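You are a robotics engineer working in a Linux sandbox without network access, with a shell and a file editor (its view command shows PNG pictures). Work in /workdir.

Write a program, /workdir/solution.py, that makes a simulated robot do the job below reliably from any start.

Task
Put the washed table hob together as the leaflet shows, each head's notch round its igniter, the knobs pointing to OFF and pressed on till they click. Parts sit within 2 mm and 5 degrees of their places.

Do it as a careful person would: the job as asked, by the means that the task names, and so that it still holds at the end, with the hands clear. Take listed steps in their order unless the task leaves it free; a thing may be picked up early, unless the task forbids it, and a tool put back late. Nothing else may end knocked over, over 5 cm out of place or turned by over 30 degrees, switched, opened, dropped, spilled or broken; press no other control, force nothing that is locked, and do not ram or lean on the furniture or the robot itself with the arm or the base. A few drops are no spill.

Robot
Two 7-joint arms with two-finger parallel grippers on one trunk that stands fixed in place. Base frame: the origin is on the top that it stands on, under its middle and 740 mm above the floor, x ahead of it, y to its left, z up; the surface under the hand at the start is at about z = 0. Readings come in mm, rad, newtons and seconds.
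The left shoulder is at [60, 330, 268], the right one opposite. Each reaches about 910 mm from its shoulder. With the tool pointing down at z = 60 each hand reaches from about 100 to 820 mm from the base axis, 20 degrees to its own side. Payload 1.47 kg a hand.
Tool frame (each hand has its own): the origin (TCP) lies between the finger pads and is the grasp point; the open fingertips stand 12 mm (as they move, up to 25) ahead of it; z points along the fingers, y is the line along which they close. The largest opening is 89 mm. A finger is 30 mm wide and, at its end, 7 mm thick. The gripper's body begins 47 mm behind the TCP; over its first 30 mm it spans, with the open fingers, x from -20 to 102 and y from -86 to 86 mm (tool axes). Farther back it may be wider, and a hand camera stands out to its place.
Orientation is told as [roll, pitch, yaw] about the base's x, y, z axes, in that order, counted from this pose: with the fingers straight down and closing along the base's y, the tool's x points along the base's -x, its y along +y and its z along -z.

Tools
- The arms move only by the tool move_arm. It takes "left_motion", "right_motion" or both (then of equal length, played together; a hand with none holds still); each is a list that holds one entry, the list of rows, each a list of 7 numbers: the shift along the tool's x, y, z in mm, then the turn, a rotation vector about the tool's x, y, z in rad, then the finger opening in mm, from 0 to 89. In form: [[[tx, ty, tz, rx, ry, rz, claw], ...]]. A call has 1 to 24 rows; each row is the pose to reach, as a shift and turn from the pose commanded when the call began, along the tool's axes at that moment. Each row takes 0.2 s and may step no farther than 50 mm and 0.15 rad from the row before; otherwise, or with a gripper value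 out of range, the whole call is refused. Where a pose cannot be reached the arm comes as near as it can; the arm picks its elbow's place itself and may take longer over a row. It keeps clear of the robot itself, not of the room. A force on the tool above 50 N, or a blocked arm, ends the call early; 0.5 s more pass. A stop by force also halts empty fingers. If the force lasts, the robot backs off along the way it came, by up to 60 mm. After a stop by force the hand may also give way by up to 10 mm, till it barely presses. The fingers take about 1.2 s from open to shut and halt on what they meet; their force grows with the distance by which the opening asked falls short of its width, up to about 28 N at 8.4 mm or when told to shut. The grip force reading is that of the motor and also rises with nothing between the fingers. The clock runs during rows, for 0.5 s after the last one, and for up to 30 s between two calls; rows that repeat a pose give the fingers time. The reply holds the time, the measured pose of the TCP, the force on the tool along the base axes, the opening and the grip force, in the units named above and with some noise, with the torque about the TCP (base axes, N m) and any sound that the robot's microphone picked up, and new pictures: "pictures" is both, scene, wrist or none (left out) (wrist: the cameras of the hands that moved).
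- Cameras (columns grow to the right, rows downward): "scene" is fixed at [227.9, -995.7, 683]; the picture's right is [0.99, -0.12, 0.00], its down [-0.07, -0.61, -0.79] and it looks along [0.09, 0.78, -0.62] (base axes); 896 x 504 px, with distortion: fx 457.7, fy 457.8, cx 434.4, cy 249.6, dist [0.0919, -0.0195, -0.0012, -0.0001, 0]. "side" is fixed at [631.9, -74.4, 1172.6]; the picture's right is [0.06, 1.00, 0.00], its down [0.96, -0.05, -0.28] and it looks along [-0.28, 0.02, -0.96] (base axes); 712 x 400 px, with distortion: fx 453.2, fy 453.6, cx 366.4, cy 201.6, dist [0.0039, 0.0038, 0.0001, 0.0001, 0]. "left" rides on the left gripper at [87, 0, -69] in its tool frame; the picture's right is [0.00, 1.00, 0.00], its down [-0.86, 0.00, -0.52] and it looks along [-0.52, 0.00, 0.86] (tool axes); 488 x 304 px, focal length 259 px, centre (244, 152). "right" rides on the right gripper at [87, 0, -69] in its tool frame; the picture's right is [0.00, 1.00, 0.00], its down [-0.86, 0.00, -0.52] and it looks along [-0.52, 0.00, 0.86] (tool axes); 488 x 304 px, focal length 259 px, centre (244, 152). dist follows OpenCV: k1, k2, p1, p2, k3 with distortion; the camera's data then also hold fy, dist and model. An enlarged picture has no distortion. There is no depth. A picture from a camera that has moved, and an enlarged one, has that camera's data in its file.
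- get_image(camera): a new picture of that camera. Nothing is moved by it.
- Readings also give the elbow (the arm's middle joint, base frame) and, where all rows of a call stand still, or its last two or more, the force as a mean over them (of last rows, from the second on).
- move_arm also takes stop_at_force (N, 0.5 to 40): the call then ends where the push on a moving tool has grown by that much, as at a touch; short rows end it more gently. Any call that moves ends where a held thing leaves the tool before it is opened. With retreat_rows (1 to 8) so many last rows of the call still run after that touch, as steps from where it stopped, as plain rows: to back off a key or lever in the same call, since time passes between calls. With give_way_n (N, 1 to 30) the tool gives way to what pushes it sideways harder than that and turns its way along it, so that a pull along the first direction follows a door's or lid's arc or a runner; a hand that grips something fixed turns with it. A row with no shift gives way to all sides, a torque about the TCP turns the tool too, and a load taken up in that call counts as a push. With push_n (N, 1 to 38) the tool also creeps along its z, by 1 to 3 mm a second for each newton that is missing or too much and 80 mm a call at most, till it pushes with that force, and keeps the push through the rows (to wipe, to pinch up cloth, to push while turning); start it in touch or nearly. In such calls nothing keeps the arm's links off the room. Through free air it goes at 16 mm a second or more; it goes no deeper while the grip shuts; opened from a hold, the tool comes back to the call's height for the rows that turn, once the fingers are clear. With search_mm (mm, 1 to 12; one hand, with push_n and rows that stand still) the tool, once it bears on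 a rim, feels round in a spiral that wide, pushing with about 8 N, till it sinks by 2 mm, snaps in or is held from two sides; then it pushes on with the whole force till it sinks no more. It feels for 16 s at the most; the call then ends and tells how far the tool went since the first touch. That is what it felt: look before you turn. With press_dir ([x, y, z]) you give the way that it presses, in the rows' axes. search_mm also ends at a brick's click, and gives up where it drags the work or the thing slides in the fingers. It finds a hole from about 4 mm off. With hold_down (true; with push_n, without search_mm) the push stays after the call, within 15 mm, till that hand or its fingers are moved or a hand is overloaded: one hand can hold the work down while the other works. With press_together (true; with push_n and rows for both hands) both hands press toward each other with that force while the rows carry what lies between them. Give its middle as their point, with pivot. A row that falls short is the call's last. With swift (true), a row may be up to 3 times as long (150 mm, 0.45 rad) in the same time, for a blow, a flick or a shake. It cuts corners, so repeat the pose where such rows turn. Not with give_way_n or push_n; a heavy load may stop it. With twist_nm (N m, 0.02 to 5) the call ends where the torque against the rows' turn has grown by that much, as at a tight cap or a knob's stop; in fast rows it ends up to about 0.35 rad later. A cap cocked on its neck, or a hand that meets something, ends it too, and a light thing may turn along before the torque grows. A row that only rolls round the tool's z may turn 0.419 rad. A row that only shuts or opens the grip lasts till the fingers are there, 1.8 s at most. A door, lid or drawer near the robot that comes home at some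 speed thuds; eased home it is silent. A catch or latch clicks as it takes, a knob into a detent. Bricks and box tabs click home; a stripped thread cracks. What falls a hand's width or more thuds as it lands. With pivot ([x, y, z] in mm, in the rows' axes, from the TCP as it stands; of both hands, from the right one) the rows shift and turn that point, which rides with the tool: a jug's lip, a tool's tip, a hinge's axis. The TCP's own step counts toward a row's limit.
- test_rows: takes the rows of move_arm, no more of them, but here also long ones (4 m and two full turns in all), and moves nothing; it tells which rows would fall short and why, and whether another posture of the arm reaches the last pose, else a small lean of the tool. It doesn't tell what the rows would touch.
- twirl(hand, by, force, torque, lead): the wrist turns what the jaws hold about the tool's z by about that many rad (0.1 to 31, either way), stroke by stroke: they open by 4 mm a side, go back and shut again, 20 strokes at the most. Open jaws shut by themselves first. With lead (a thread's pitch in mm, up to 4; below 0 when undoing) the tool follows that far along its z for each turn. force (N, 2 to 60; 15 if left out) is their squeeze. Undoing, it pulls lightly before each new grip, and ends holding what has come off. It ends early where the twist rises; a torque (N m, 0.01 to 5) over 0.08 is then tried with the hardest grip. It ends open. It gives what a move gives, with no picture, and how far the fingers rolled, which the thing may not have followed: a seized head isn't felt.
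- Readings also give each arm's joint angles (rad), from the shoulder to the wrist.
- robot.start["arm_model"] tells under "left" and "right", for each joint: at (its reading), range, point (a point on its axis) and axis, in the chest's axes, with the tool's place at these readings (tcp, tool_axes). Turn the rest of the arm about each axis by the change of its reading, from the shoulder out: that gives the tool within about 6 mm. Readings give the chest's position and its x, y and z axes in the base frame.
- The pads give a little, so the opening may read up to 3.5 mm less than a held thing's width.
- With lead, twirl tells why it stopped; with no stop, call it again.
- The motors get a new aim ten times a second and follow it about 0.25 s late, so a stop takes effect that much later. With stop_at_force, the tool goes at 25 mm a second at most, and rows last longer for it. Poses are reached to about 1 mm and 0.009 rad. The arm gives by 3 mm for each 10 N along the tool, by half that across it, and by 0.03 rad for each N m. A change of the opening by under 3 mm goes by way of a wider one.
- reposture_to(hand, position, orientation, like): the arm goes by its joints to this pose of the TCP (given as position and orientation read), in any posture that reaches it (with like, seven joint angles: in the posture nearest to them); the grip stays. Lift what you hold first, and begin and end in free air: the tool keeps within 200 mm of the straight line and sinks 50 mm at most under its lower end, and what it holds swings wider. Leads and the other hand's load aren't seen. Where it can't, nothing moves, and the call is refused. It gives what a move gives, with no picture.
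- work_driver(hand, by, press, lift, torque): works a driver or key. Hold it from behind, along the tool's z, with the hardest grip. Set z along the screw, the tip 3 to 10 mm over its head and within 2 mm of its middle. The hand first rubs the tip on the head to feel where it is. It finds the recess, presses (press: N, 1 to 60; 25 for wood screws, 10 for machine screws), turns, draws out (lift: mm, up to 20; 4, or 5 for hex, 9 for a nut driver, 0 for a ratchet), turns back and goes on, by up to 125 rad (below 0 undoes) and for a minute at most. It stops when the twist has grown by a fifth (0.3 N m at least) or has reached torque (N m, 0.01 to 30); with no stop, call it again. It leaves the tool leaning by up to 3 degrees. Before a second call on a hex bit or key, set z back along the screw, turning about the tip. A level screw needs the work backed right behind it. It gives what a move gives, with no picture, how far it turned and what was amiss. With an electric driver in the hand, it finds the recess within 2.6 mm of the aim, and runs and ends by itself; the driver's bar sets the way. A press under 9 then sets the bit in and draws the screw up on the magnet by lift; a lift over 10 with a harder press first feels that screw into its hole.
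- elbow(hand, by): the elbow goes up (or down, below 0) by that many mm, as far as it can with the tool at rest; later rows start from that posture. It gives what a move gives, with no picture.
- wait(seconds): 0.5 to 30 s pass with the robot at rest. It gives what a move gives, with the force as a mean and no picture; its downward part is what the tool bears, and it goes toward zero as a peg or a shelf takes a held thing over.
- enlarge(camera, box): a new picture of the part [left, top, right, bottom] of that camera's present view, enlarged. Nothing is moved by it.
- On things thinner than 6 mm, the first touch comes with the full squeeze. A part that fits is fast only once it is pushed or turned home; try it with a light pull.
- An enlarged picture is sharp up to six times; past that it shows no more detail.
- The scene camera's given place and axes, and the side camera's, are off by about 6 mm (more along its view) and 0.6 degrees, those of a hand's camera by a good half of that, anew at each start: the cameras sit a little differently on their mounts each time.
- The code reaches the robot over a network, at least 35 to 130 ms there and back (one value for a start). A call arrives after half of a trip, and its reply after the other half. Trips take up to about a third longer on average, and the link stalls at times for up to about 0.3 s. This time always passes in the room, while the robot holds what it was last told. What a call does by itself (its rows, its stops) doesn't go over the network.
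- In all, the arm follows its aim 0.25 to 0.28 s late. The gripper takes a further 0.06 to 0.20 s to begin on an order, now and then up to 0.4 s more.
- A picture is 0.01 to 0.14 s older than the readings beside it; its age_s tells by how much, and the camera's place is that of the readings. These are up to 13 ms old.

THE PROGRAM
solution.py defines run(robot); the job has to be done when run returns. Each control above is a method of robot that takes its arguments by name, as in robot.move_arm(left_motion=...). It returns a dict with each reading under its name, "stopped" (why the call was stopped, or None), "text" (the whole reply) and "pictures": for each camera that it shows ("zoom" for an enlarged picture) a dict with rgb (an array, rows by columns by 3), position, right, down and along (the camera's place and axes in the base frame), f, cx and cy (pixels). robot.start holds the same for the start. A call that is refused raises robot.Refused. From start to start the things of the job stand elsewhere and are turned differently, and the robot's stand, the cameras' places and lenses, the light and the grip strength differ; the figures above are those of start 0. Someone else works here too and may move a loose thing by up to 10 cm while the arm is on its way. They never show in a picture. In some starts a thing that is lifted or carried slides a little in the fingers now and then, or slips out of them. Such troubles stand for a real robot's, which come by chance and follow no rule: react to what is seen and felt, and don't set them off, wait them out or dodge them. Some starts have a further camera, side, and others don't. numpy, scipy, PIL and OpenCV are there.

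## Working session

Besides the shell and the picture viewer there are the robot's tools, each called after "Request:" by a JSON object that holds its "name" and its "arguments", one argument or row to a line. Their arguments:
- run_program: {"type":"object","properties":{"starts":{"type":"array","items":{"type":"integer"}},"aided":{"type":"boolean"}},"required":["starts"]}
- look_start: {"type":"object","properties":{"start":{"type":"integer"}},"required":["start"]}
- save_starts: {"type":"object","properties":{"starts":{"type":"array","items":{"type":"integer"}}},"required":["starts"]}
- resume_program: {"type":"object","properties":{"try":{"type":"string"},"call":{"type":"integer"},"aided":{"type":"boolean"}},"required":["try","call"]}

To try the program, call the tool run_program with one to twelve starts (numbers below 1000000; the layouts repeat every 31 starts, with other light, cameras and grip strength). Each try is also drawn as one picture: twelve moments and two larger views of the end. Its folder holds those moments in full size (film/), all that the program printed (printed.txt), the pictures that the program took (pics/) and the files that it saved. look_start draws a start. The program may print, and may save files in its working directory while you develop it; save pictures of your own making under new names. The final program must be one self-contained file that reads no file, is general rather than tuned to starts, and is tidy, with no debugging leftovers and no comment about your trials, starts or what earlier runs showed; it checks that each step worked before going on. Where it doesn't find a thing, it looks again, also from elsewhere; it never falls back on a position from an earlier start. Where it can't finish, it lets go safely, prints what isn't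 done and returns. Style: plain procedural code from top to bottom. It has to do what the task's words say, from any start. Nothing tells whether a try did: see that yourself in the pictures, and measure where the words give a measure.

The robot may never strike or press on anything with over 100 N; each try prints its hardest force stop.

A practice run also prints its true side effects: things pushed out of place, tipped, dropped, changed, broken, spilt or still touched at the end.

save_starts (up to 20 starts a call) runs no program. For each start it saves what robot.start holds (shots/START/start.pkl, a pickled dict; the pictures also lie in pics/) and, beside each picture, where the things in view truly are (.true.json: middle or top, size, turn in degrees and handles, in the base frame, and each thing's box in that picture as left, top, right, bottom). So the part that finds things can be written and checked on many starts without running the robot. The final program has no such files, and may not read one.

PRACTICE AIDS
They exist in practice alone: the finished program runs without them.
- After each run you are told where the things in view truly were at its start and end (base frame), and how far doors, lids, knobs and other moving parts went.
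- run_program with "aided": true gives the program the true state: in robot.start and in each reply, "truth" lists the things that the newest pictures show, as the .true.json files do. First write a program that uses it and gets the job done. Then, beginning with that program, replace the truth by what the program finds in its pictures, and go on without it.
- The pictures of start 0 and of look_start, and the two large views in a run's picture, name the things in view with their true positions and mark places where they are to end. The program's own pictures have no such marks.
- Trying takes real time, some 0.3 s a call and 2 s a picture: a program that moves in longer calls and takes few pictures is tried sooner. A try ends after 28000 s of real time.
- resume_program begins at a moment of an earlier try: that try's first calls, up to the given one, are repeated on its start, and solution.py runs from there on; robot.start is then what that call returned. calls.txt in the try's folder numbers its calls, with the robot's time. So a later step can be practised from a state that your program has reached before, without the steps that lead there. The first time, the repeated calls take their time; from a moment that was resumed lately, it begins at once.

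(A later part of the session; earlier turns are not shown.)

```bash
cd /workdir/runs; for s in 0 1 3 7; do echo "#### $s"; cut -c1-230 011_start$s/log.txt | head -$([ $s = 3 ] && echo 44 || echo 80); done
```

```text
#### 0
  53.9 adjust ['left'] 4 q0.74 (276.4,-84.5,0.0 y-1.9 t0.0) [-1.0 3.1 -5.1 |-0.2 0.2 0.2]
  75.8 adjust ['right'] 4 q0.93 (276.5,-84.5,0.0 y-1.9 t0.0) [-1.4 -2.1 0.1 |0.1 -0.3 -0.4]
  75.8 adjust ['left', 'right'] 16 q0.83 (276.5,-84.5,0.0 y-1.8 t0.0) [-0.5 2.6 -5.1 |-0.3 0.1 0.2] [-1.9 -2.0 -0.1 |0.1 -0.1 -0.4]
  75.8 survey True hob (276.5,-84.5,0.0 y-1.8 t0.0) leaflet (664.0,-228.0,0.0 y9.0 t0.0) Ldish(257,232) Sdish(211,-298) Lhead(220,-600) Shead(428,360) Lring(327,387) Sring(275,-445) Lcap(524,-576) Scap(216,364) Lsupport(417,-390) 
  75.8 == Ldish (256.9,231.7,-0.0 y-0.0 t0.0)
  75.8  plan right final cost0.1 w4 (197.7,231.7,28.7 y-90.0 t0.0) roll194-> (133.4,-49.9,90.7 y-91.8 t0.0) roll193
  90.4   standing s031.pkl q0.92 (255.6,232.3,-0.0 y-1.5 t0.0) vs guess [-1.3 0.6 -0.0 |0.0 -0.0 -1.4]
 100.0   pick True w 3.9
 100.0   carry rows 11 top 138
 102.8   held s032.pkl q0.87 w 3.9 slide(tool) [-0.3 -0.9 1.3 |-0.1 0.0 -0.0]
 109.0   lowered short -0.8 xy err [0.  0.5] F [-0.3 -0.5  1.3] w 3.9
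 112.5   seated s033.pkl q0.83 (192.5,-50.9,61.5 y-1.8 t0.2) vs guess [-0.0 0.9 -0.5 |-0.1 -0.2 -0.0]
 112.5 == Sdish (211.1,-298.4,-0.0 y0.0 t0.0)
 118.3  plan left final cost0.5 w4 (254.5,-273.3,28.7 y120.0 t0.0) roll192-> (395.9,-14.8,90.7 y148.2 t0.0) roll194
 128.7   standing s034.pkl q0.90 (210.6,-298.8,-0.0 y0.7 t0.0) vs guess [-0.5 -0.4 -0.0 |0.0 -0.0 0.7]
 137.5   pick True w 5.4
 137.5   carry rows 13 top 137
 140.7   held s035.pkl q0.76 w 5.4 slide(tool) [-0.5 -0.4 0.3 |0.4 0.1 -0.0]
 145.1   lowered short -0.4 xy err [-0.3 -0.4] F [-0.5  1.   0.3] w 5.4
 148.7   seated s036.pkl q0.70 (368.9,-58.0,60.3 y28.2 t0.2) vs guess [-0.7 -0.2 -1.7 |0.2 0.0 -0.0]
 148.7 == Lhead (219.6,-600.1,-0.0 y-80.5 t0.0)
 156.0  plan right final cost1.4 w56 (219.6,-600.1,31.2 y129.5 t0.0) roll189-> (192.5,-51.8,94.8 y118.2 t0.0) roll54
 158.4   standing s037.pkl q0.76 (220.2,-599.5,-0.0 y-80.4 t0.0) vs guess [-0.6 0.8 -0.0 |0.0 -0.0 0.1]
 167.8   pick True w 55.5
 167.8   carry rows 23 top 140
 173.0   held s038.pkl q0.84 w 55.5 slide(tool) [-0.0 -0.2 1.1 |-0.4 0.1 90.0]
 179.5   lowered short 4.7 xy err [0.5 0.4] F [-0.6  0.3  1.4] w 55.5
 196.7   press 9 {'search_mm': 3} moved [ 1.2 -0.1 -0.7] F [1.34 0.64 7.02]
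 200.6   seated s039.pkl q0.89 (192.7,-52.6,66.2 y1.8 t9.4) vs guess [0.8 0.2 2.6 |-7.1 -7.8 93.4]
 206.1  plan left final cost0.8 w56 (192.5,-47.5,97.0 y-178.2 t9.4) roll251-> (192.5,-51.8,94.8 y88.2 t0.0) roll159
 213.2   seated s040.pkl q0.75 (192.8,-52.4,66.3 y2.2 t8.9) vs guess [0.0 0.1 0.1 |0.5 0.2 0.4]
 221.6   pick True w 56.0
 221.6   carry rows 14 top 140
 225.0   held s041.pkl q0.76 w 56.0 slide(tool) [0.6 0.3 -1.7 |-0.3 -0.6 -1.9]
 232.2   lowered short -0.0 xy err [ 0.1 -0.3] F [ 0.3 -0.1 -0.5] w 56.0
 235.8   seated s042.pkl q0.62 (192.4,-50.9,62.4 y-94.0 t1.0) vs guess [-0.9 -0.1 -1.2 |-0.7 0.7 -2.1]
 235.8 == Shead (427.7,359.7,0.0 y-144.3 t0.0)
 235.8  plan left final cost1.7 w45 (427.7,359.7,32.9 y80.7 t0.0) roll76-> (369.4,-57.5,96.5 y133.2 t0.0) roll185
 240.1   standing s043.pkl q0.71 (427.4,358.5,0.0 y-144.2 t0.0) vs guess [1.0 0.8 0.0 |0.0 -0.0 0.1]
 248.3   pick True w 44.4
 248.3   carry rows 17 top 142
 252.5   held s044.pkl q0.68 w 44.4 slide(tool) [-0.2 -0.3 -0.2 |1.4 -0.6 2.9]
 257.0   lowered short -0.1 xy err [0.4 0.2] F [0.6 0.6 1.3] w 44.4
 260.5   seated s045.pkl q0.77 (369.8,-57.0,63.0 y-89.5 t0.2) vs guess [-0.5 0.3 -0.6 |-0.1 0.1 2.3]
 260.5 == Lring (327.0,387.4,-0.0 y0.0 t0.0)
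 260.5  plan left final cost0.1 w54 (327.0,387.4,24.3 y-180.0 t0.0) roll168-> (192.5,-51.8,106.9 y103.2 t0.0) roll174
 265.4   standing s046.pkl q0.73 (326.5,386.6,-0.0 y0.5 t0.0) vs guess [-0.4 -0.9 -0.0 |0.0 0.0 0.5]
 274.6   pick True w 53.6
 274.6   carry rows 20 top 152
 279.3   held s047.pkl q0.70 w 53.6 slide(tool) [-0.5 0.2 0.7 |-0.1 -0.7 -0.0]
 286.6   lowered short -1.3 xy err [ 0.1 -0.7] F [0.  0.5 0.3] w 53.6
 289.9   seated s048.pkl q0.79 (192.4,-52.2,81.3 y-76.8 t1.0) vs guess [0.4 -0.2 -1.3 |-0.3 1.0 0.0]
 289.9 == Sring (274.6,-444.9,-0.0 y0.0 t0.0)
 297.5  plan right final cost0.4 w43 (274.6,-444.9,25.8 y150.0 t0.0) roll178-> (369.4,-57.5,108.4 y-136.8 t0.0) roll182
 300.3   standing s049.pkl q0.99 (274.4,-444.4,-0.0 y1.7 t0.0) vs guess [-0.2 0.5 -0.0 |0.0 0.0 1.7]
 308.6   pick True w 42.6
 308.6   carry rows 18 top 153
 312.7   held s050.pkl q0.91 w 42.6 slide(tool) [-0.4 -0.3 0.2 |0.1 -0.2 0.0]
 320.1   lowered short -0.9 xy err [0.1 0.3] F [ 0.3 -1.1  0.5] w 42.6
 323.6   seated s051.pkl q0.95 (369.3,-57.3,82.0 y73.2 t0.4) vs guess [0.1 0.2 -0.6 |-0.1 0.4 0.0]
 323.6 == Lcap (524.5,-575.7,0.0 y0.0 t0.0)
 323.6  plan right final cost0.1 w56 (524.5,-575.7,28.3 y165.0 t0.0) roll193-> (192.5,-51.8,117.0 y-106.8 t0.0) roll189
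 329.0   standing s052.pkl q0.96 (524.6,-575.5,-0.0 y-0.8 t0.0) vs guess [0.1 0.2 -0.0 |-0.0 0.0 -0.8]
 337.4   pick True w 55.4
 337.4   carry rows 28 top 162
 344.2   held s053.pkl q0.98 w 55.4 slide(tool) [-0.4 -0.2 -0.5 |-0.1 -0.5 -0.0]
 351.6   lowered short -1.1 xy err [ 0.6 -0.2] F [-0.4  0.5 -0.8] w 55.4
 355.1   seated s054.pkl q0.99 None vs guess [-0.1 -0.6 -0.6 |0.3 0.7 -1.9]
 473.8   look_for False near [193. -52.  88.] None
 478.6 END press:Lhead Lhead:2picks search:Lcap Lcap:1picks:FAILED
#### 1
  42.9    ! left (246.7,-175.1,181.5 y23.6 t0.2) w 89.0 F [ 0.2  0.2 -1. ] None {'left hand out of reach, approached as far as the arm can': 'row 4 (row 4: the arm would meet the other arm; short by 13.0 mm and 0.087 rad)'}
  43.8    ! left (247.8,-175.0,181.0 y24.5 t0.2) w 89.0 F [ 0.5  0.  -0.5] None {'left hand out of reach, approached as far as the arm can': 'row 1 (row 1: the arm would meet the other arm; short by 3.0 mm and 0.105 rad)'}
  44.7    ! left (247.8,-175.0,181.0 y24.5 t0.1) w 89.0 F [ 1.   0.  -0.3] None {'left hand out of reach, approached as far as the arm can': 'row 1 (row 1: the arm would meet the other arm; short by 4.0 mm and 0.14 rad)'}
 116.1    ! left (241.0,-173.6,179.1 y23.3 t0.4) w 89.0 F [-0.2  0.2  0.7] None {'left hand out of reach, approached as far as the arm can': 'row 4 (row 4: the arm would meet the other arm; short by 14.0 mm and 0.105 rad)'}
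 117.0    ! left (241.1,-172.3,179.5 y24.5 t0.3) w 89.0 F [ 0.1 -0.8  0.3] None {'left hand out of reach, approached as far as the arm can': 'row 1 (row 1: the arm would meet the other arm; short by 3.0 mm and 0.105 rad)'}
 117.8    ! left (240.9,-172.3,179.4 y24.5 t0.3) w 89.0 F [1.4 0.3 0.7] None {'left hand out of reach, approached as far as the arm can': 'row 1 (row 1: the arm would meet the other arm; short by 4.0 mm and 0.14 rad)'}
 117.8 survey False hob None leaflet (628.0,-216.0,0.0 y0.0 t0.0) Ldish? Sdish? Lhead? Shead? Lring? Sring? Lcap? Scap? Lsupport? Ssupport? knob? knob?
 126.9 END
#### 3
  54.4 adjust ['left'] 4 q0.79 (256.4,107.6,0.0 y1.4 t0.0) [-0.9 4.6 -1.7 |-0.1 0.1 0.1]
  75.9 adjust ['right'] 4 q0.79 (256.5,107.7,0.0 y1.4 t0.0) [2.6 2.0 -2.5 |-0.4 -0.4 -0.1]
  75.9 adjust ['left', 'right'] 16 q0.78 (256.4,107.7,0.0 y1.4 t0.0) [-0.6 4.7 -1.6 |-0.0 -0.0 -0.0] [2.4 2.9 -2.8 |-0.1 -0.4 -0.2]
  75.9 survey True hob (256.4,107.7,0.0 y1.4 t0.0) leaflet (640.0,108.0,0.0 y3.0 t0.0) Ldish(207,449) Sdish(246,-225) Lhead(142,-86) Shead(193,573) Lring(380,494) Sring(80,-243) Lcap(319,-387) Scap(470,334) Lsupport(488,-232) Ssup
  75.9 == Ldish (206.8,448.9,-0.0 y0.1 t0.0)
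  94.2  plan left final cost0.5 w4 (264.1,433.7,28.7 y-104.9 t0.0) roll228-> (120.2,104.7,90.7 y121.4 t0.0) roll196
  97.1   standing s031.pkl q0.81 (205.4,445.8,-0.0 y1.1 t0.0) vs guess [-1.4 -3.1 0.0 |0.0 0.0 1.0]
 107.7   pick True w 4.6
 107.7   carry rows 20 top 136
 112.3   held s032.pkl q0.84 w 4.6 slide(tool) [-2.0 0.7 0.8 |-0.8 -0.2 0.0]
 119.6   lowered short 0.1 xy err [0.6 0.8] F [-0.6 -0.5  0.4] w 4.6
 123.0   seated s033.pkl q0.77 (171.6,136.0,61.1 y-133.6 t0.2) vs guess [-1.0 0.3 -0.9 |0.1 0.2 -0.0]
 123.0 == Sdish (245.8,-225.4,-0.0 y-0.0 t0.0)
 123.0  plan left final cost0.0 w4 (289.3,-200.3,28.7 y120.0 t0.0) roll187-> (359.4,188.8,90.7 y166.4 t0.0) roll192
 126.5   standing s034.pkl q0.91 None vs guess [-1.1 -0.4 -0.0 |-0.0 -0.0 -5.8]
 140.2   look_for True near [ 246. -225.   -0.] (245.7,-224.7,-0.0 y1.6 t0.0)
 140.2  plan right final cost0.2 w4 (231.3,-176.6,28.7 y-163.4 t0.0) roll155-> (333.5,188.2,90.7 y-163.6 t0.0) roll134
 143.7   standing s036.pkl q0.89 (245.2,-225.5,-0.0 y0.8 t0.0) vs guess [-0.5 -0.7 0.0 |0.0 -0.0 -0.9]
 152.5   pick True w 4.7
 152.5   carry rows 16 top 136
 156.4   held s037.pkl q0.73 w 4.7 slide(tool) [-0.4 -0.5 0.8 |0.4 0.4 -0.0]
 163.0   lowered short 0.1 xy err [0.4 0.1] F [-0.3 -0.9  0.5] w 4.7
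 166.6   seated s038.pkl q0.77 (348.3,140.3,61.1 y1.4 t0.3) vs guess [0.6 0.3 -0.9 |-0.3 -0.1 -0.0]
 166.6 == Lhead (142.2,-86.1,-0.0 y-35.3 t0.0)
 176.1    unreachable left (142.2,-86.1,31.2 y99.7 t0.0) left hand would fall short: row 10, 11 (row 10: joint 2, 7 at its end (1 is at the shoulder); short by 17.0 mm and 0.82 rad; another posture of the arm reaches the last pose
 176.1  plan left final cost1.3 w56 (143.3,-87.3,33.1 y129.7 t10.0) roll206-> (170.3,134.0,96.7 y76.4 t10.0) roll144
 184.2   standing s039.pkl q0.73 (140.1,-86.8,-0.0 y-34.6 t0.0) vs guess [-1.3 -1.8 -0.0 |-0.0 -0.0 0.7]
 194.6   pick True w 56.1
 194.6   carry rows 13 top 142
 197.8   held s040.pkl q0.73 w 55.7 slide(tool) [0.3 0.4 -1.4 |-17.5 -0.2 -96.4]
 206.2   lowered short 7.5 xy err [0.  0.2] F [-1.2  0.6  0.1] w 55.7
 215.8    ! left (168.1,139.0,98.4 y-22.5 t12.1) w 55.7 F [-0.88  0.7   7.06] stopped in row 8 (left hand): it sank and bears again, or is held from two sides; the commanded pose is now th {}
 215.8   press 9 {'search_mm': 3} moved [-1.2  2.8 -4.6] F [-0.88  0.7   7.06]
 219.3   seated s041.pkl q0.71 (170.4,135.5,67.1 y167.8 t9.2) vs guess [0.1 -0.3 3.5 |9.0 -5.4 -103.2]
 219.3  plan left final cost1.6 w56 (169.6,140.4,97.9 y2.9 t9.2) roll58-> (170.7,135.6,94.8 y106.4 t0.0) roll167
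 221.5   seated s042.pkl q0.64 (170.2,135.9,67.2 y167.6 t7.9) vs guess [0.2 -0.4 0.1 |-1.1 -0.4 -0.2]
 232.9   pick True w 56.0
 232.9   carry rows 15 top 140
 236.5   held s043.pkl q0.74 w 56.0 slide(tool) [0.7 -0.3 -0.3 |1.5 -1.6 109.3]
 242.3   lowered short 6.5 xy err [ 1.  -1.3] F [-1.   1.4  0.5] w 56.0
 250.5    ! left (171.0,138.3,97.8 y-143.5 t3.2) w 56.0 F [0.2  2.14 6.8 ] stopped in row 8 (left hand): it sank and bears again, or is held from two sides; the commanded pose is now th {}
 250.5   press 9 {'search_mm': 3} moved [ 0.2  3.7 -3.2] F [0.2  2.14 6.8 ]
 254.1   seated s044.pkl q0.75 (171.4,135.4,66.4 y22.1 t8.7) vs guess [0.2 0.7 2.8 |-6.7 -7.7 110.3]
 254.1  plan left final cost1.0 w56 (171.7,140.4,99.2 y-173.1 t12.2) roll233-> (170.3,134.0,96.7 y76.4 t10.0) roll144
#### 7
  51.8 adjust ['left'] 4 q0.83 (332.9,-249.8,0.0 y-90.0 t0.0) [-1.7 0.0 -0.8 |-0.1 0.0 0.0]
  75.8 adjust ['right'] 4 q0.94 (333.0,-250.1,0.0 y-90.1 t0.0) [-0.4 1.0 2.4 |0.0 -0.2 0.2]
  75.8 adjust ['left', 'right'] 16 q0.81 (333.0,-250.1,0.0 y-90.0 t0.0) [-1.5 0.2 -1.0 |-0.1 0.1 0.1] [0.1 2.0 2.3 |0.3 -0.4 0.2]
 150.9 survey True hob (333.0,-250.1,0.0 y-90.0 t0.0) leaflet (652.0,-252.0,0.0 y0.0 t0.0) Ldish(164,48) Sdish(131,-543) Lhead(426,-698) Shead(625,23) Lring(322,179) Sring(198,-727) Lcap(606,-526) Scap(155,196) Lsupport(410,-576) 
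 150.9 == Ldish (164.3,47.7,-0.0 y0.2 t0.0)
 150.9  plan right final cost0.2 w4 (215.6,18.3,28.7 y-119.8 t0.0) roll174-> (378.4,-222.3,90.7 y-165.0 t0.0) roll176
 180.7   standing s043.pkl q0.91 (162.8,47.6,-0.0 y1.1 t0.0) vs guess [-1.5 -0.0 0.0 |0.0 0.0 0.8]
 191.7   pick True w 4.3
 191.7   carry rows 13 top 137
 194.9   held s044.pkl q0.89 w 4.3 slide(tool) [0.5 0.8 0.6 |-0.7 0.2 0.0]
 200.4   lowered short 0.2 xy err [0.5 0.5] F [-0.4 -0.6  0. ] w 4.3
 204.0   seated s045.pkl q0.84 None vs guess [0.0 1.4 -0.1 |0.3 0.0 -0.5]
 341.3   look_for False near [ 364. -165.   62.] None
 349.6 END search:Ldish Ldish:1picks:FAILED
```

```bash
cd /workdir; wc -l src/*.py dev/*.py; cat dev/build.sh; cat src/a_geometry.py src/b_shapes.py
```

```text
  106 src/a_geometry.py
  130 src/b_shapes.py
  186 src/c_vision.py
  115 src/d_finding.py
   92 src/e_arms.py
  167 src/f_room.py
  113 src/g_survey.py
  130 src/h_plan.py
  208 src/i_steps.py
   89 dev/hooks.py
   36 dev/lib0.py
   74 dev/m0.py
   74 dev/meas.py
   23 dev/meas_hob.py
   29 dev/meas_hob2.py
   46 dev/meas_parts.py
   12 dev/mont.py
   31 dev/off.py
   24 dev/ortho.py
    7 dev/pk.py
   54 dev/probe1.py
   16 dev/t_cal.py
   22 dev/t_det.py
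   16 dev/t_find.py
   25 dev/t_plan.py
   14 dev/t_post.py
    8 dev/t_rel.py
    7 dev/tab.py
 1854 total
#!/bin/bash
# usage: build.sh [final]
cd /workdir; cat src/[a-z]_*.py > solution.py
[ "$1" = final ] || cat dev/hooks.py >> solution.py
python3 -m py_compile solution.py && wc -l solution.py
"""Assembles a two-burner table hob from its loose parts.

The hand cameras find the hob, the leaflet stand and the parts by fitting edge
models to pictures.  Each part is then picked up, measured in the fingers, set
down by touch and checked in its place.  Lengths are in mm, angles in rad, and
poses are 4 x 4 matrices in the base frame unless another frame is named.
"""
from types import SimpleNamespace as Record

import cv2
import numpy as np
from scipy.optimize import least_squares
from scipy.spatial.transform import Rotation

TURN = 2 * np.pi
DEG = np.pi / 180
DOWN = np.diag([-1.0, 1.0, -1.0])

# The hob's own frame: origin on the table under the middle of the top plate,
# y from the knobs toward the burners, which is also where OFF is printed.
PLATE_Z = 62.0
SEATS = {"large": (-85.0, 30.0), "small": (92.0, 30.0)}
SPINDLES = {"large": (-85.0, -87.0), "small": (92.0, -87.0)}

# The leaflet's steps in order: height and heading of each part on the hob.
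STEPS = {
    "dish": (62.0, 0.0),
    "head": (63.6, -90 * DEG),
    "ring": (82.6, 0.0),
    "cap": (88.7, 0.0),
    "support": (62.0, 0.0),
    "knob": (65.0, 90 * DEG),
}


# ---------------------------------------------------------------- geometry

def pose(position=(0, 0, 0), yaw=0.0):
    result = np.eye(4)
    result[:2, :2] = [[np.cos(yaw), -np.sin(yaw)], [np.sin(yaw), np.cos(yaw)]]
    result[:3, 3] = position
    return result


def frame(position, axes):
    result = np.eye(4)
    result[:3, :3] = axes
    result[:3, 3] = position
    return result


def twist(values):
    """The pose given by a shift and a rotation vector."""
    return frame(values[:3], Rotation.from_rotvec(values[3:6]).as_matrix())


def untwist(where):
    return np.r_[where[:3, 3], Rotation.from_matrix(where[:3, :3]).as_rotvec()]


def between(a, b):
    """Pose b as seen from pose a."""
    return np.linalg.inv(a) @ b


def tool_pose(position, yaw=0.0, lean=0.0):
    """Fingers down, leaning about the line along which they close."""
    return frame(position, Rotation.from_euler("yz", [lean, yaw]).as_matrix() @ DOWN)


def raised(where, height):
    return pose((0, 0, height)) @ where


def placed(where, points):
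    """Points carried by one pose or by a stack of poses."""
    return points @ np.swapaxes(where[..., :3, :3], -1, -2) + where[..., None, :3, 3]


def heading(where):
    return np.arctan2(-where[..., 0, 1], where[..., 1, 1])


def tilt(where):
    return np.arccos(np.clip(where[2, 2], -1, 1))


def wrapped(angle, period=TURN):
    return (angle + period / 2) % period - period / 2


def apart(a, b):
    """Distance between two poses, seen from above."""
    return np.hypot(*(a[:2, 3] - b[:2, 3]))


def lattice(*axes):
    return np.stack(np.meshgrid(*axes, indexing="ij"), -1).reshape(-1, len(axes))


def span(half, step):
    """Evenly spaced values from -half to half, zero among them."""
    count = int(round(half / step))
    return np.arange(-count, count + 1) * step


# ------------------------------------------------------------------ shapes
# An edge is a row of points with their directions (n x 6).  A shape has top
# edges, which show from anywhere above, low edges, which its own tubes and
# blocks may hide, and marks, the edges that tell how it is turned.

def hoop(radius, z, centre=(0, 0), count=48, gap=0.0):
    angle = gap + (np.arange(count) + 0.5) / count * (TURN - 2 * gap)
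    cos, sin, zero = np.cos(angle), np.sin(angle), np.zeros(count)
    return np.c_[centre[0] + radius * cos, centre[1] + radius * sin, zero + z, -sin, cos, zero]


def rods(corners, count=8):
    """Straight edges from each corner to the next."""
    corners = np.array(corners, float)
    share = (np.arange(count)[:, None] + 0.5) / count
    return np.vstack([np.c_[a + (b - a) * share, np.tile((b - a) / np.linalg.norm(b - a), (count, 1))]
                      for a, b in zip(corners, corners[1:])])


def moved_edges(where, edges):
    return np.c_[placed(where, edges[:, :3]), edges[:, 3:] @ where[:3, :3].T]


def tube(inner, outer, bottom, top, centre=(0, 0)):
    return (*centre, inner, outer, bottom, top)


def shape(kind, size, radius, height, circles, low, tubes, marks=(), blocks=(), period=0.0, gap=0.0):
    """circles: (radius, z) of the round top edges; period: the turn after which it looks the same."""
    marks = np.vstack(marks) if len(marks) else np.zeros((0, 6))
    top = np.vstack([hoop(r, z, gap=gap if r == radius else 0.0) for r, z in circles])
    return Record(kind=kind, size=size, radius=radius, height=height, circles=circles, top=top, marks=marks,
                  edges=np.vstack([top, marks, *low]), tubes=tubes, blocks=blocks, period=period)


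def dish_shape(size):
    radius, hole = (61.0, 29.1) if size == "large" else (52.0, 23.5)
    return shape("dish", size, radius, 15.0, [(radius, 14.9), (hole, 2.3)],
                 [hoop(radius - 2, 14.9), hoop(radius, 0)],
                 [tube(radius - 2, radius, 0, 14.9), tube(hole, radius, 0, 2.3)])


def head_shape(size):
    """The notch lies on the x axis."""
    radius, boss, bore, root = (27.6, 16.6, 13.45, 19.3) if size == "large" else (22.0, 10.9, 7.9, 13.6)
    lip, gap = np.sqrt(radius ** 2 - 3.9 ** 2), np.arcsin(3.9 / radius)
    notch = rods([(lip, -3.9, 19), (root, -3.9, 19), (root, 3.9, 19), (lip, 3.9, 19)])
    jambs = [rods([(lip, side, 19), (lip, side, 8.3)]) for side in (-3.9, 3.9)]
    return shape("head", size, radius, 24.0, [(radius, 19.0), (bore, 24.0)],
                 [hoop(radius, 8.3, gap=gap), hoop(boss, 19), hoop(boss - 1.35, 24), *jambs],
                 [tube(-1, radius, 8.3, 19), tube(-1, boss - 0.3, 18, 23.3)], [notch], period=TURN, gap=gap)


def ring_shape(size):
    radius, hole = (27.0, 17.1) if size == "large" else (21.45, 11.65)
    return shape("ring", size, radius, 12.0, [(radius, 12.0), (hole + 1, 12.0)],
                 [hoop(radius, 0), hoop(hole, 1)], [tube(hole, radius, 1, 11), tube(hole + 1, radius, 0, 12)])


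def cap_shape(size):
    radius = 27.85 if size == "large" else 22.35
    return shape("cap", size, radius, 15.0, [(radius, 13.2)], [hoop(radius, 6)],
                 [tube(-1, radius, 6, 13.2), tube(-1, 0.6 * radius, 6, 15)])


def support_shape(size):
    """The four arms lie on the diagonals."""
    radius, inner = (68.0, 62.2) if size == "large" else (59.0, 53.3)
    leg = inner + 1
    crest = rods([(radius, -2.8, 55.5), (20, -2.8, 55.5)]), rods([(radius, 2.8, 55.5), (20, 2.8, 55.5)])
    flank = [rods(corners, 5) for side in (-2.8, 2.8) for corners in (
        [(20, side, 48), (leg, side, 48), (leg, side, 8.5)], [(radius, side, 8.5), (radius, side, 55.5)])]
    arms = [pose(yaw=(k + 0.5) * TURN / 4) for k in range(4)]
    blocks = [(arm, start, (radius, 2.8, 55.5)) for arm in arms for start in ((20, -2.8, 48), (leg, -2.8, 0))]
    low = [hoop(radius, 0), hoop(inner, 0)] + [moved_edges(arm, edge) for arm in arms for edge in flank]
    return shape("support", size, radius, 55.5, [(radius, 8.5), (inner, 8.5)], low, [tube(inner, radius, 0, 8.5)],
                 [moved_edges(arm, edge) for arm in arms for edge in crest], blocks, TURN / 4)


def knob_shape():
    """The white pointer lies on the x axis."""
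    pointer = [rods([(2, side, 28), (15.9, side, 28)], 14) for side in (-1.35, 1.35)]
    pointer.append(rods([(2, -1, 28), (2, 1, 28)], 3))
    fin = [rods([(-14, side, z), (14, side, z)]) for side in (-5.7, 5.7) for z in (14.4, 27.4)]
    fin += [rods([(end, -3.5, 27.4), (end, 3.5, 27.4)], 4) for end in (-16.1, 16.1)]
    return shape("knob", "", 18.0, 28.0, [(16.9, 9.0)], [hoop(18, 0), hoop(16.4, 12.3), hoop(15, 14.4), *fin],
                 [tube(-1, 17.2, 0, 9.5), tube(-1, 16.4, 0, 12.3), tube(-1, 15, 0, 14.4)], pointer,
                 [(pose(), (-16.1, -5.4, 0), (16.1, 5.4, 27.4))], TURN)


def seat_shape(size):
    """The raised seat of a burner, standing on the hob's plate."""
    radius = 28.0 if size == "large" else 22.5
    igniter = hoop(1.5, 17.9, (0, 4.42 - radius), 10)
    return shape("seat", size, radius, 18.0, [(radius - 2, 10.0), (12.5, 10.0)],
                 [hoop(radius, 7.85), hoop(radius, 0), igniter], [tube(11, radius, 0, 7.85), tube(12.5, radius - 2, 0, 10)])


def hob_shape():
    corners = [(x, y, PLATE_Z) for x, y in ((-172, -111.75), (172, -111.75), (172, 111.75), (-172, 111.75))]
    top, low, tubes = [rods(corners + corners[:1], 30)], [], []
    for size in SEATS:
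        seat, where = seat_shape(size), pose((*SEATS[size], PLATE_Z))
        top += [moved_edges(where, seat.top), hoop(10.85, 64.5, SPINDLES[size], 30)]
        low += [moved_edges(where, seat.edges[len(seat.top):]), hoop(2.3, 77, SPINDLES[size], 12)]
        tubes += [tube(*t[2:4], t[4] + PLATE_Z, t[5] + PLATE_Z, SEATS[size]) for t in seat.tubes]
        tubes.append(tube(-1, 2.9, 64, 76.5, SPINDLES[size]))
    return Record(top=np.vstack(top), edges=np.vstack(top + low), tubes=tubes, blocks=())


def leaflet_shape():
    """The printed face of the leaflet stand, which leans back along its x axis."""
    corners = [(-96, -210, 2), (-96, 210, 2), (96, 210, 265), (96, -210, 265)]
    edges = rods(corners + corners[:1], 24)
    return Record(top=edges, edges=edges, tubes=(), blocks=())


def tip_reach(opening):
    """How far the fingertips stand ahead of the tool's origin."""
    return np.sqrt(54.67 ** 2 - (opening / 2 - 9.5) ** 2) - 30


def finger_points(opening):
    """Corner points of one finger and its knuckle, in the tool frame."""
    tip, face = tip_reach(opening), opening / 2
    levels = ((0, 12.5, 6.5), (3, 15, 6.5), (9, 15, 11), (22, 16, 13), (36, 17, 16), (46, 19, 30), (60, 19, 34))
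    return np.array([(x, y, tip - back) for back, half, thick in levels
                     for x in (-half, 0, half) for y in (face, face + thick)])
```

```bash
cd /workdir; cat src/c_vision.py src/d_finding.py
```

```text
# ------------------------------------------------------------------ vision

def make_view(shot):
    """A shot made ready for use: its camera placed, the colour cast removed, the fingers masked."""
    picture, arm = shot.picture, shot.arm
    view = Record(arm=arm, camera=shot.tool @ arm.mount, colour=(picture["rgb"] * arm.tint).astype(np.float32),
                  focal=picture["f"], middle=np.array([picture["cx"], picture["cy"]]) - 0.5, fields={})
    view.smooth = cv2.GaussianBlur(view.colour, (0, 0), 0.7)
    view.free = np.ones(view.colour.shape[:2], np.uint8)
    for side in (-1, 1):
        levels = project(view, placed(shot.tool, finger_points(shot.width) * (1, side, 1))).reshape(-1, 6, 2)
        for pair in zip(levels, levels[1:]):
            cv2.fillConvexPoly(view.free, cv2.convexHull(np.vstack(pair).astype(np.int32)), 0)
    rim = 7 if arm.calibrated else 37
    view.free = cv2.erode(view.free, np.ones((rim, rim), np.uint8))
    view.free[:3] = view.free[-3:] = view.free[:, :3] = view.free[:, -3:] = 0
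    return view


def wood_tint(views):
    """Channel gains that give the table top, which fills most of the work area, its usual colour."""
    spots = lattice(np.arange(0, 560, 10), span(400, 10), [0])
    rgb = np.vstack([free_pixels(view, spots) for view in views]) + 1
    wood = rgb[(rgb[:, 0] > 1.3 * rgb[:, 2]) & (rgb[:, 1] > np.percentile(rgb[:, 1], 20))]
    return np.array([1.24, 1.0, 0.69]) / np.median(wood / wood[:, 1:2], axis=0) if len(wood) > 50 else np.ones(3)


def project(view, points):
    local = (points - view.camera[:3, 3]) @ view.camera[:3, :3]
    return local[..., :2] / np.maximum(local[..., 2:], 5.0) * view.focal + view.middle


def pick_pixels(image, pixels):
    columns = np.clip(np.rint(pixels[..., 0]), 0, image.shape[1] - 1).astype(int)
    rows = np.clip(np.rint(pixels[..., 1]), 0, image.shape[0] - 1).astype(int)
    return image[rows, columns]


def free_pixels(view, points):
    """The colours at those of the points that the picture shows."""
    pixels = project(view, points)
    return pick_pixels(view.smooth, pixels)[pick_pixels(view.free, pixels) > 0]


def pixels_per_mm(view, where):
    return view.focal / max((where[:3, 3] - view.camera[:3, 3]) @ view.camera[:3, 2], 30.0)


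def edge_field(colour, blur):
    """Edge directions as complex numbers of doubled angle, near 1 in size at any clear edge."""
    level = cv2.GaussianBlur(np.log(colour + 20), (0, 0), blur)
    slope = cv2.Sobel(level, -1, 1, 0, scale=1 / 8) + 1j * cv2.Sobel(level, -1, 0, 1, scale=1 / 8)
    return ((slope ** 2).sum(2) / ((abs(slope) ** 2).sum(2) + (0.035 / blur) ** 2)).astype(np.complex64)


def edge_match(views, edges, poses, grain):
    """For each pose, how well the edges lie on edges of the pictures (up to 1), at a grain in mm."""
    total, count = np.zeros(len(poses)), np.zeros(len(poses))
    for view in views:
        blur = round(max(0.7, 0.5 * grain * pixels_per_mm(view, poses[len(poses) // 2])), 1)
        if blur not in view.fields:
            view.fields[blur] = edge_field(view.colour, blur)
        for start in range(0, len(poses), 2000):
            some = slice(start, start + 2000)
            pixels = project(view, placed(poses[some], edges[:, :3]))
            along = (project(view, placed(poses[some], edges[:, :3] + edges[:, 3:])) - pixels) @ (1, 1j)
            seen = pick_pixels(view.free, pixels)
            match = -(pick_pixels(view.fields[blur], pixels) * np.conj(along) ** 2).real / (abs(along) ** 2 + 1e-9)
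            total[some] += (match * seen).sum(1)
            count[some] += seen.sum(1)
    return total / np.maximum(count, 0.6 * len(edges))


def in_sight(form, points, eye):
    """Which points the shape's own body leaves in sight of an eye; all in the shape's frame."""
    rays = (eye - points) / np.linalg.norm(eye - points, axis=1)[:, None]
    steps = points[:, None] + rays[:, None] * np.r_[0.6, 1:70][None, :, None]
    hidden = np.zeros(steps.shape[:2], bool)
    for x, y, inner, outer, bottom, top in form.tubes:
        radius, z = np.hypot(steps[..., 0] - x, steps[..., 1] - y), steps[..., 2]
        hidden |= (radius > inner + 0.1) & (radius < outer - 0.1) & (z > bottom + 0.1) & (z < top - 0.1)
    for where, low, high in form.blocks:
        local = placed(np.linalg.inv(where), steps)
        hidden |= ((local > np.add(low, 0.1)) & (local < np.add(high, -0.1))).all(2)
    return ~hidden.any(1)


def trace_edges(view, form, where, reach):
    """Looks across each visible edge point for a step in colour, at most reach mm away."""
    edges = form.edges[in_sight(form, form.edges[:, :3], between(where, view.camera)[:3, 3])]
    pixels = project(view, placed(where, edges[:, :3]))
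    seen = pick_pixels(view.free, pixels) > 0
    edges, pixels = edges[seen], pixels[seen]
    if not len(edges):
        return None
    along = project(view, placed(where, edges[:, :3] + 0.1 * edges[:, 3:])) - pixels
    along /= np.linalg.norm(along, axis=1)[:, None] + 1e-9
    across = along[:, ::-1] * (-1, 1)
    scale = pixels_per_mm(view, where @ pose(edges[:, :3].mean(0)))
    width = max(reach * scale, 1.5)
    offsets = span(width + 1, 0.25)
    lines = (pixels[:, None] + across[:, None] * offsets[:, None]).astype(np.float32)
    profile = sum(cv2.remap(view.smooth, lines + np.float32(k * along[:, None]), None, cv2.INTER_CUBIC)
                  for k in (-1, 0, 1)) / 3
    level = np.log(np.maximum(profile, 0) + 20)
    step, offsets = np.linalg.norm(level[:, 4:] - level[:, :-4], axis=2), offsets[2:-2]
    peak = np.zeros(step.shape, bool)
    peak[:, 1:-1] = (step[:, 1:-1] >= step[:, 2:]) & (step[:, 1:-1] > step[:, :-2]) & (step[:, 1:-1] > 0.035)
    merit = np.sqrt(step) * peak * np.exp(-0.85 * (offsets / width) ** 2)
    found = merit.max(1) > 0
    targets = pixels + across * offsets[merit.argmax(1), None]
    return Record(points=edges[found, :3], targets=targets[found], across=across[found], scale=scale, total=len(edges))


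def align(form, views, pose_for, spread, reaches):
    """Finds the values, each within about its spread of 0, for which pose_for(values, view) fits all views.

    Gives the values and the share of the visible edge points that then lie on an edge."""
    spread = np.array(spread, float)
    scaled = np.zeros(len(spread))
    for reach in reaches:
        traces = [(view, trace_edges(view, form, pose_for(scaled * spread, view), reach)) for view in views]
        traces = [(view, trace) for view, trace in traces if trace]
        if not traces:
            return scaled * spread, 0.0

        def misses(values):
            return np.concatenate([
                ((project(view, placed(pose_for(values * spread, view), t.points)) - t.targets) * t.across).sum(1)
                / np.hypot(1, 0.15 * t.scale) for view, t in traces])

        softness = max(0.5, reach / 2)

        def costs(values):
            miss = misses(values)
            return np.r_[np.sign(miss) * softness * np.sqrt(np.log1p((miss / softness) ** 2)), values]

        scaled = least_squares(costs, scaled, max_nfev=8).x
    return scaled * spread, (abs(misses(scaled)) < 0.8).sum() / sum(t.total for _, t in traces)


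def fit(form, views, guess, spread, reaches=(2.0, 1.2, 0.7, 0.5)):
    """The pose near guess that fits best, and its quality; spread bounds each shift and turn."""
    values, quality = align(form, views, lambda values, _: guess @ twist(values), spread, reaches)
    return guess @ twist(values), quality


def colours(view, where, points):
    """Brightness and blueness (below 0 for warm colours) of the picture at a shape's points."""
    rgb = free_pixels(view, placed(where, points[:, :3]))
    if len(rgb) < 0.3 * len(points):
        return np.full(1, np.nan), np.full(1, np.nan)
    return rgb.mean(1), (rgb[:, 2] - rgb[:, 0]) / (rgb[:, 2] + rgb[:, 0] + 10)


def round_things(view, forms, floor):
    """Places on the level floor where the picture shows the circles of each shape: (match, shape, pose)."""
    grain, eye = 2.0, view.camera[:3, 3]
    reach = 1.2 * (eye[2] - floor) + 100
    corner = np.maximum(eye[:2] - reach, (-150, -950))
    columns, rows = ((np.minimum(eye[:2] + reach, (880, 950)) - corner) / grain).astype(int)
    ground = corner + lattice(np.arange(rows), np.arange(columns))[:, ::-1] * grain
    sharp = cv2.GaussianBlur(view.colour, (0, 0), max(0.1, 0.3 * grain * view.focal / (eye[2] - floor)))
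    planes, found = {}, []
    for form in forms:
        total, count = 0, 0
        for radius, z in form.circles:
            if z not in planes:
                pixels = project(view, np.c_[ground, np.full(len(ground), floor + z)])
                pixels = pixels.reshape(rows, columns, 2).astype(np.float32)
                free = cv2.remap(view.free, pixels, None, cv2.INTER_NEAREST).astype(np.float32)
                planes[z] = edge_field(cv2.remap(sharp, pixels, None, cv2.INTER_LINEAR), 0.7) * free, free
            field, free = planes[z]
            spot = span(radius + 2 * grain, grain)
            spot = spot[None] + 1j * spot[:, None]
            band = np.maximum(0, 1 - abs(abs(spot) - radius) / grain)
            kernel = band / band.sum() * spot ** 2 / (abs(spot) ** 2 + 1e-9)
            total += cv2.filter2D(field.real.copy(), -1, kernel.real) + cv2.filter2D(field.imag.copy(), -1, kernel.imag)
            count += cv2.filter2D(free, -1, band / band.sum())
        match = total / np.maximum(count, 0.8 * len(form.circles))
        peaks = np.flatnonzero((match > 0.4) & (match == cv2.dilate(match, np.ones((15, 15), np.uint8))))
        for index in peaks[np.argsort(-match.flat[peaks])][:8]:
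            found.append((float(match.flat[index]), form, pose((*ground[index], floor))))
    return found


# ----------------------------------------------------------------- finding

def looks_right(view, form, where):
    """Whether the colours at that pose are those of the shape's kind."""
    radius = form.radius
    body, core = {
        "dish": ((radius - 14, 3), (radius - 24, 3)),
        "head": ((radius - 5, 19), (4, 24)),
        "ring": ((radius - 4.5, 12), (radius - 6, 12)),
        "cap": ((0.7 * radius, 14), (7, 15)),
        "support": ((radius - 3, 8.5), (radius + 10, 0)),
        "knob": ((12, 14), (radius + 16, 0)),
        "seat": ((radius - 7, 10), (5, 5)),
    }[form.kind]
    light, blue = colours(view, where, hoop(*body))
    ratio = np.median(light) / np.median(colours(view, where, hoop(*core))[0])
    if form.kind == "dish":
        return np.percentile(blue, 75) > 0.0
    if form.kind == "ring":
        return np.median(blue) < -0.39
    if form.kind in ("head", "seat"):
        return ratio > 1.8 and np.median(blue) > -0.3
    if form.kind == "cap":
        around = np.percentile(colours(view, where, hoop(radius + 14, 0))[0], 70)
        return 0.45 < ratio < 1.6 and np.median(light) < 0.8 * around and np.median(blue) > -0.3
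    return ratio < 0.75 and np.median(blue) < 0.03


def on_wood(view, form, where):
    blue = colours(view, where, hoop(form.radius + 14, 0))[1]
    return np.mean((blue < -0.15) & (blue > -0.42)) > 0.45


def turned_to_fit(form, views, where, grain):
    """The pose turned about its axis so that the shape's marks fit the pictures."""
    if not form.period:
        return where
    poses = np.array([where @ pose(yaw=angle) for angle in np.arange(0, form.period, 3 * DEG)])
    merit = edge_match(views, form.marks, poses, grain)
    if form.kind == "knob":
        for view in views:
            pixels = project(view, placed(poses, rods([(4, 0, 28), (14, 0, 28)])[:, :3]))
            light = np.percentile(pick_pixels(view.smooth, pixels).mean(-1), 25, axis=1)
            merit += light / (light.max() + 1)
    return poses[merit.argmax()]


def behind_leaflet(view, leaflet, where):
    """Whether the line of sight to that pose passes through the leaflet's face."""
    if leaflet is None:
        return False
    eye, goal = placed(np.linalg.inv(leaflet), np.array([view.camera[:3, 3], where[:3, 3]]))
    before, after = (1.37 * (point[0] + 96) - point[2] for point in (eye, goal))
    hit = eye + (goal - eye) * before / (before - after)
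    return before * after < 0 and abs(hit[1]) < 215 and hit[2] < 275


def sightings(view, forms, leaflet=None, floor=0.0):
    """The parts that the picture shows standing upright on the table, or on the hob's plate."""
    found = []
    for match, form, where in round_things(view, forms, floor):
        if match < 0.5 or not looks_right(view, form, where) or behind_leaflet(view, leaflet, where):
            continue
        if floor or on_wood(view, form, where):
            where = turned_to_fit(form, [view], where, 1.5)
            where, quality = fit(form, [view], where, (2, 2, 0.01, 1e-4, 1e-4, 0.05), (2.5, 2))
            found.append(Record(form=form, where=where, merit=(match + quality) / 2))
    return found


def pooled(seen):
    """Merges the sightings of several pictures to one for each place, the surest first."""
    for one in seen:
        others = [o.merit for o in seen if o.form is one.form and apart(o.where, one.where) < 18]
        one.weight = one.merit + 0.04 * min(len(others) - 1, 2)
    kept = []
    for one in sorted(seen, key=lambda one: -one.weight):
        if all(apart(one.where, other.where) > 0.8 * max(one.form.radius, other.form.radius) + 8 for other in kept):
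            kept.append(one)
    return kept


def find_hob(views):
    """Swings the hob's outline round each seat that the pictures show; None if it fits nowhere."""
    form, seats, best = hob_shape(), [seat_shape(size) for size in SEATS], (0.4, None)
    for view in views:
        for match, seat, where in round_things(view, seats, PLATE_Z):
            if match > 0.6 and looks_right(view, seat, where):
                back = np.linalg.inv(pose((*SEATS[seat.size], PLATE_Z)))
                poses = np.array([where @ pose(yaw=angle) @ back for angle in np.arange(0, TURN, 1.5 * DEG)])
                merit = edge_match([view], form.top, poses, 4.0)
                best = max(best, (merit.max(), poses[merit.argmax()]), key=lambda pair: pair[0])
    return best[1]


def find_leaflet(views):
    """The pose at which the leaflet's border lies on edges and its face on paper; None if there is none."""
    form = leaflet_shape()
    poses = np.array([pose((x, y, 0), yaw) for x, y, yaw in
                      lattice(640 + span(156, 12), span(480, 12), span(18, 3) * DEG)])
    margin = rods([(-88, -198, 13), (-88, 198, 13), (88, 198, 254), (88, -198, 254), (-88, -198, 13)])[:, :3]
    paper, count = np.zeros(len(poses)), np.zeros(len(poses))
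    for view in views:
        red, _, blue = cv2.split(cv2.GaussianBlur(view.colour, (0, 0), 2))
        pale = ((blue - red) / (blue + red + 10) > -0.17) & (red > 70)
        pixels = project(view, placed(poses, margin))
        paper += pick_pixels(pale * view.free, pixels).sum(1)
        count += pick_pixels(view.free, pixels).sum(1)
    poses = poses[paper > 0.7 * np.maximum(count, 16)]
    if not len(poses):
        return None
    merit = edge_match(views, form.top, poses, 12.0)
    return poses[merit.argmax()] if merit.max() > 0.3 else None
```

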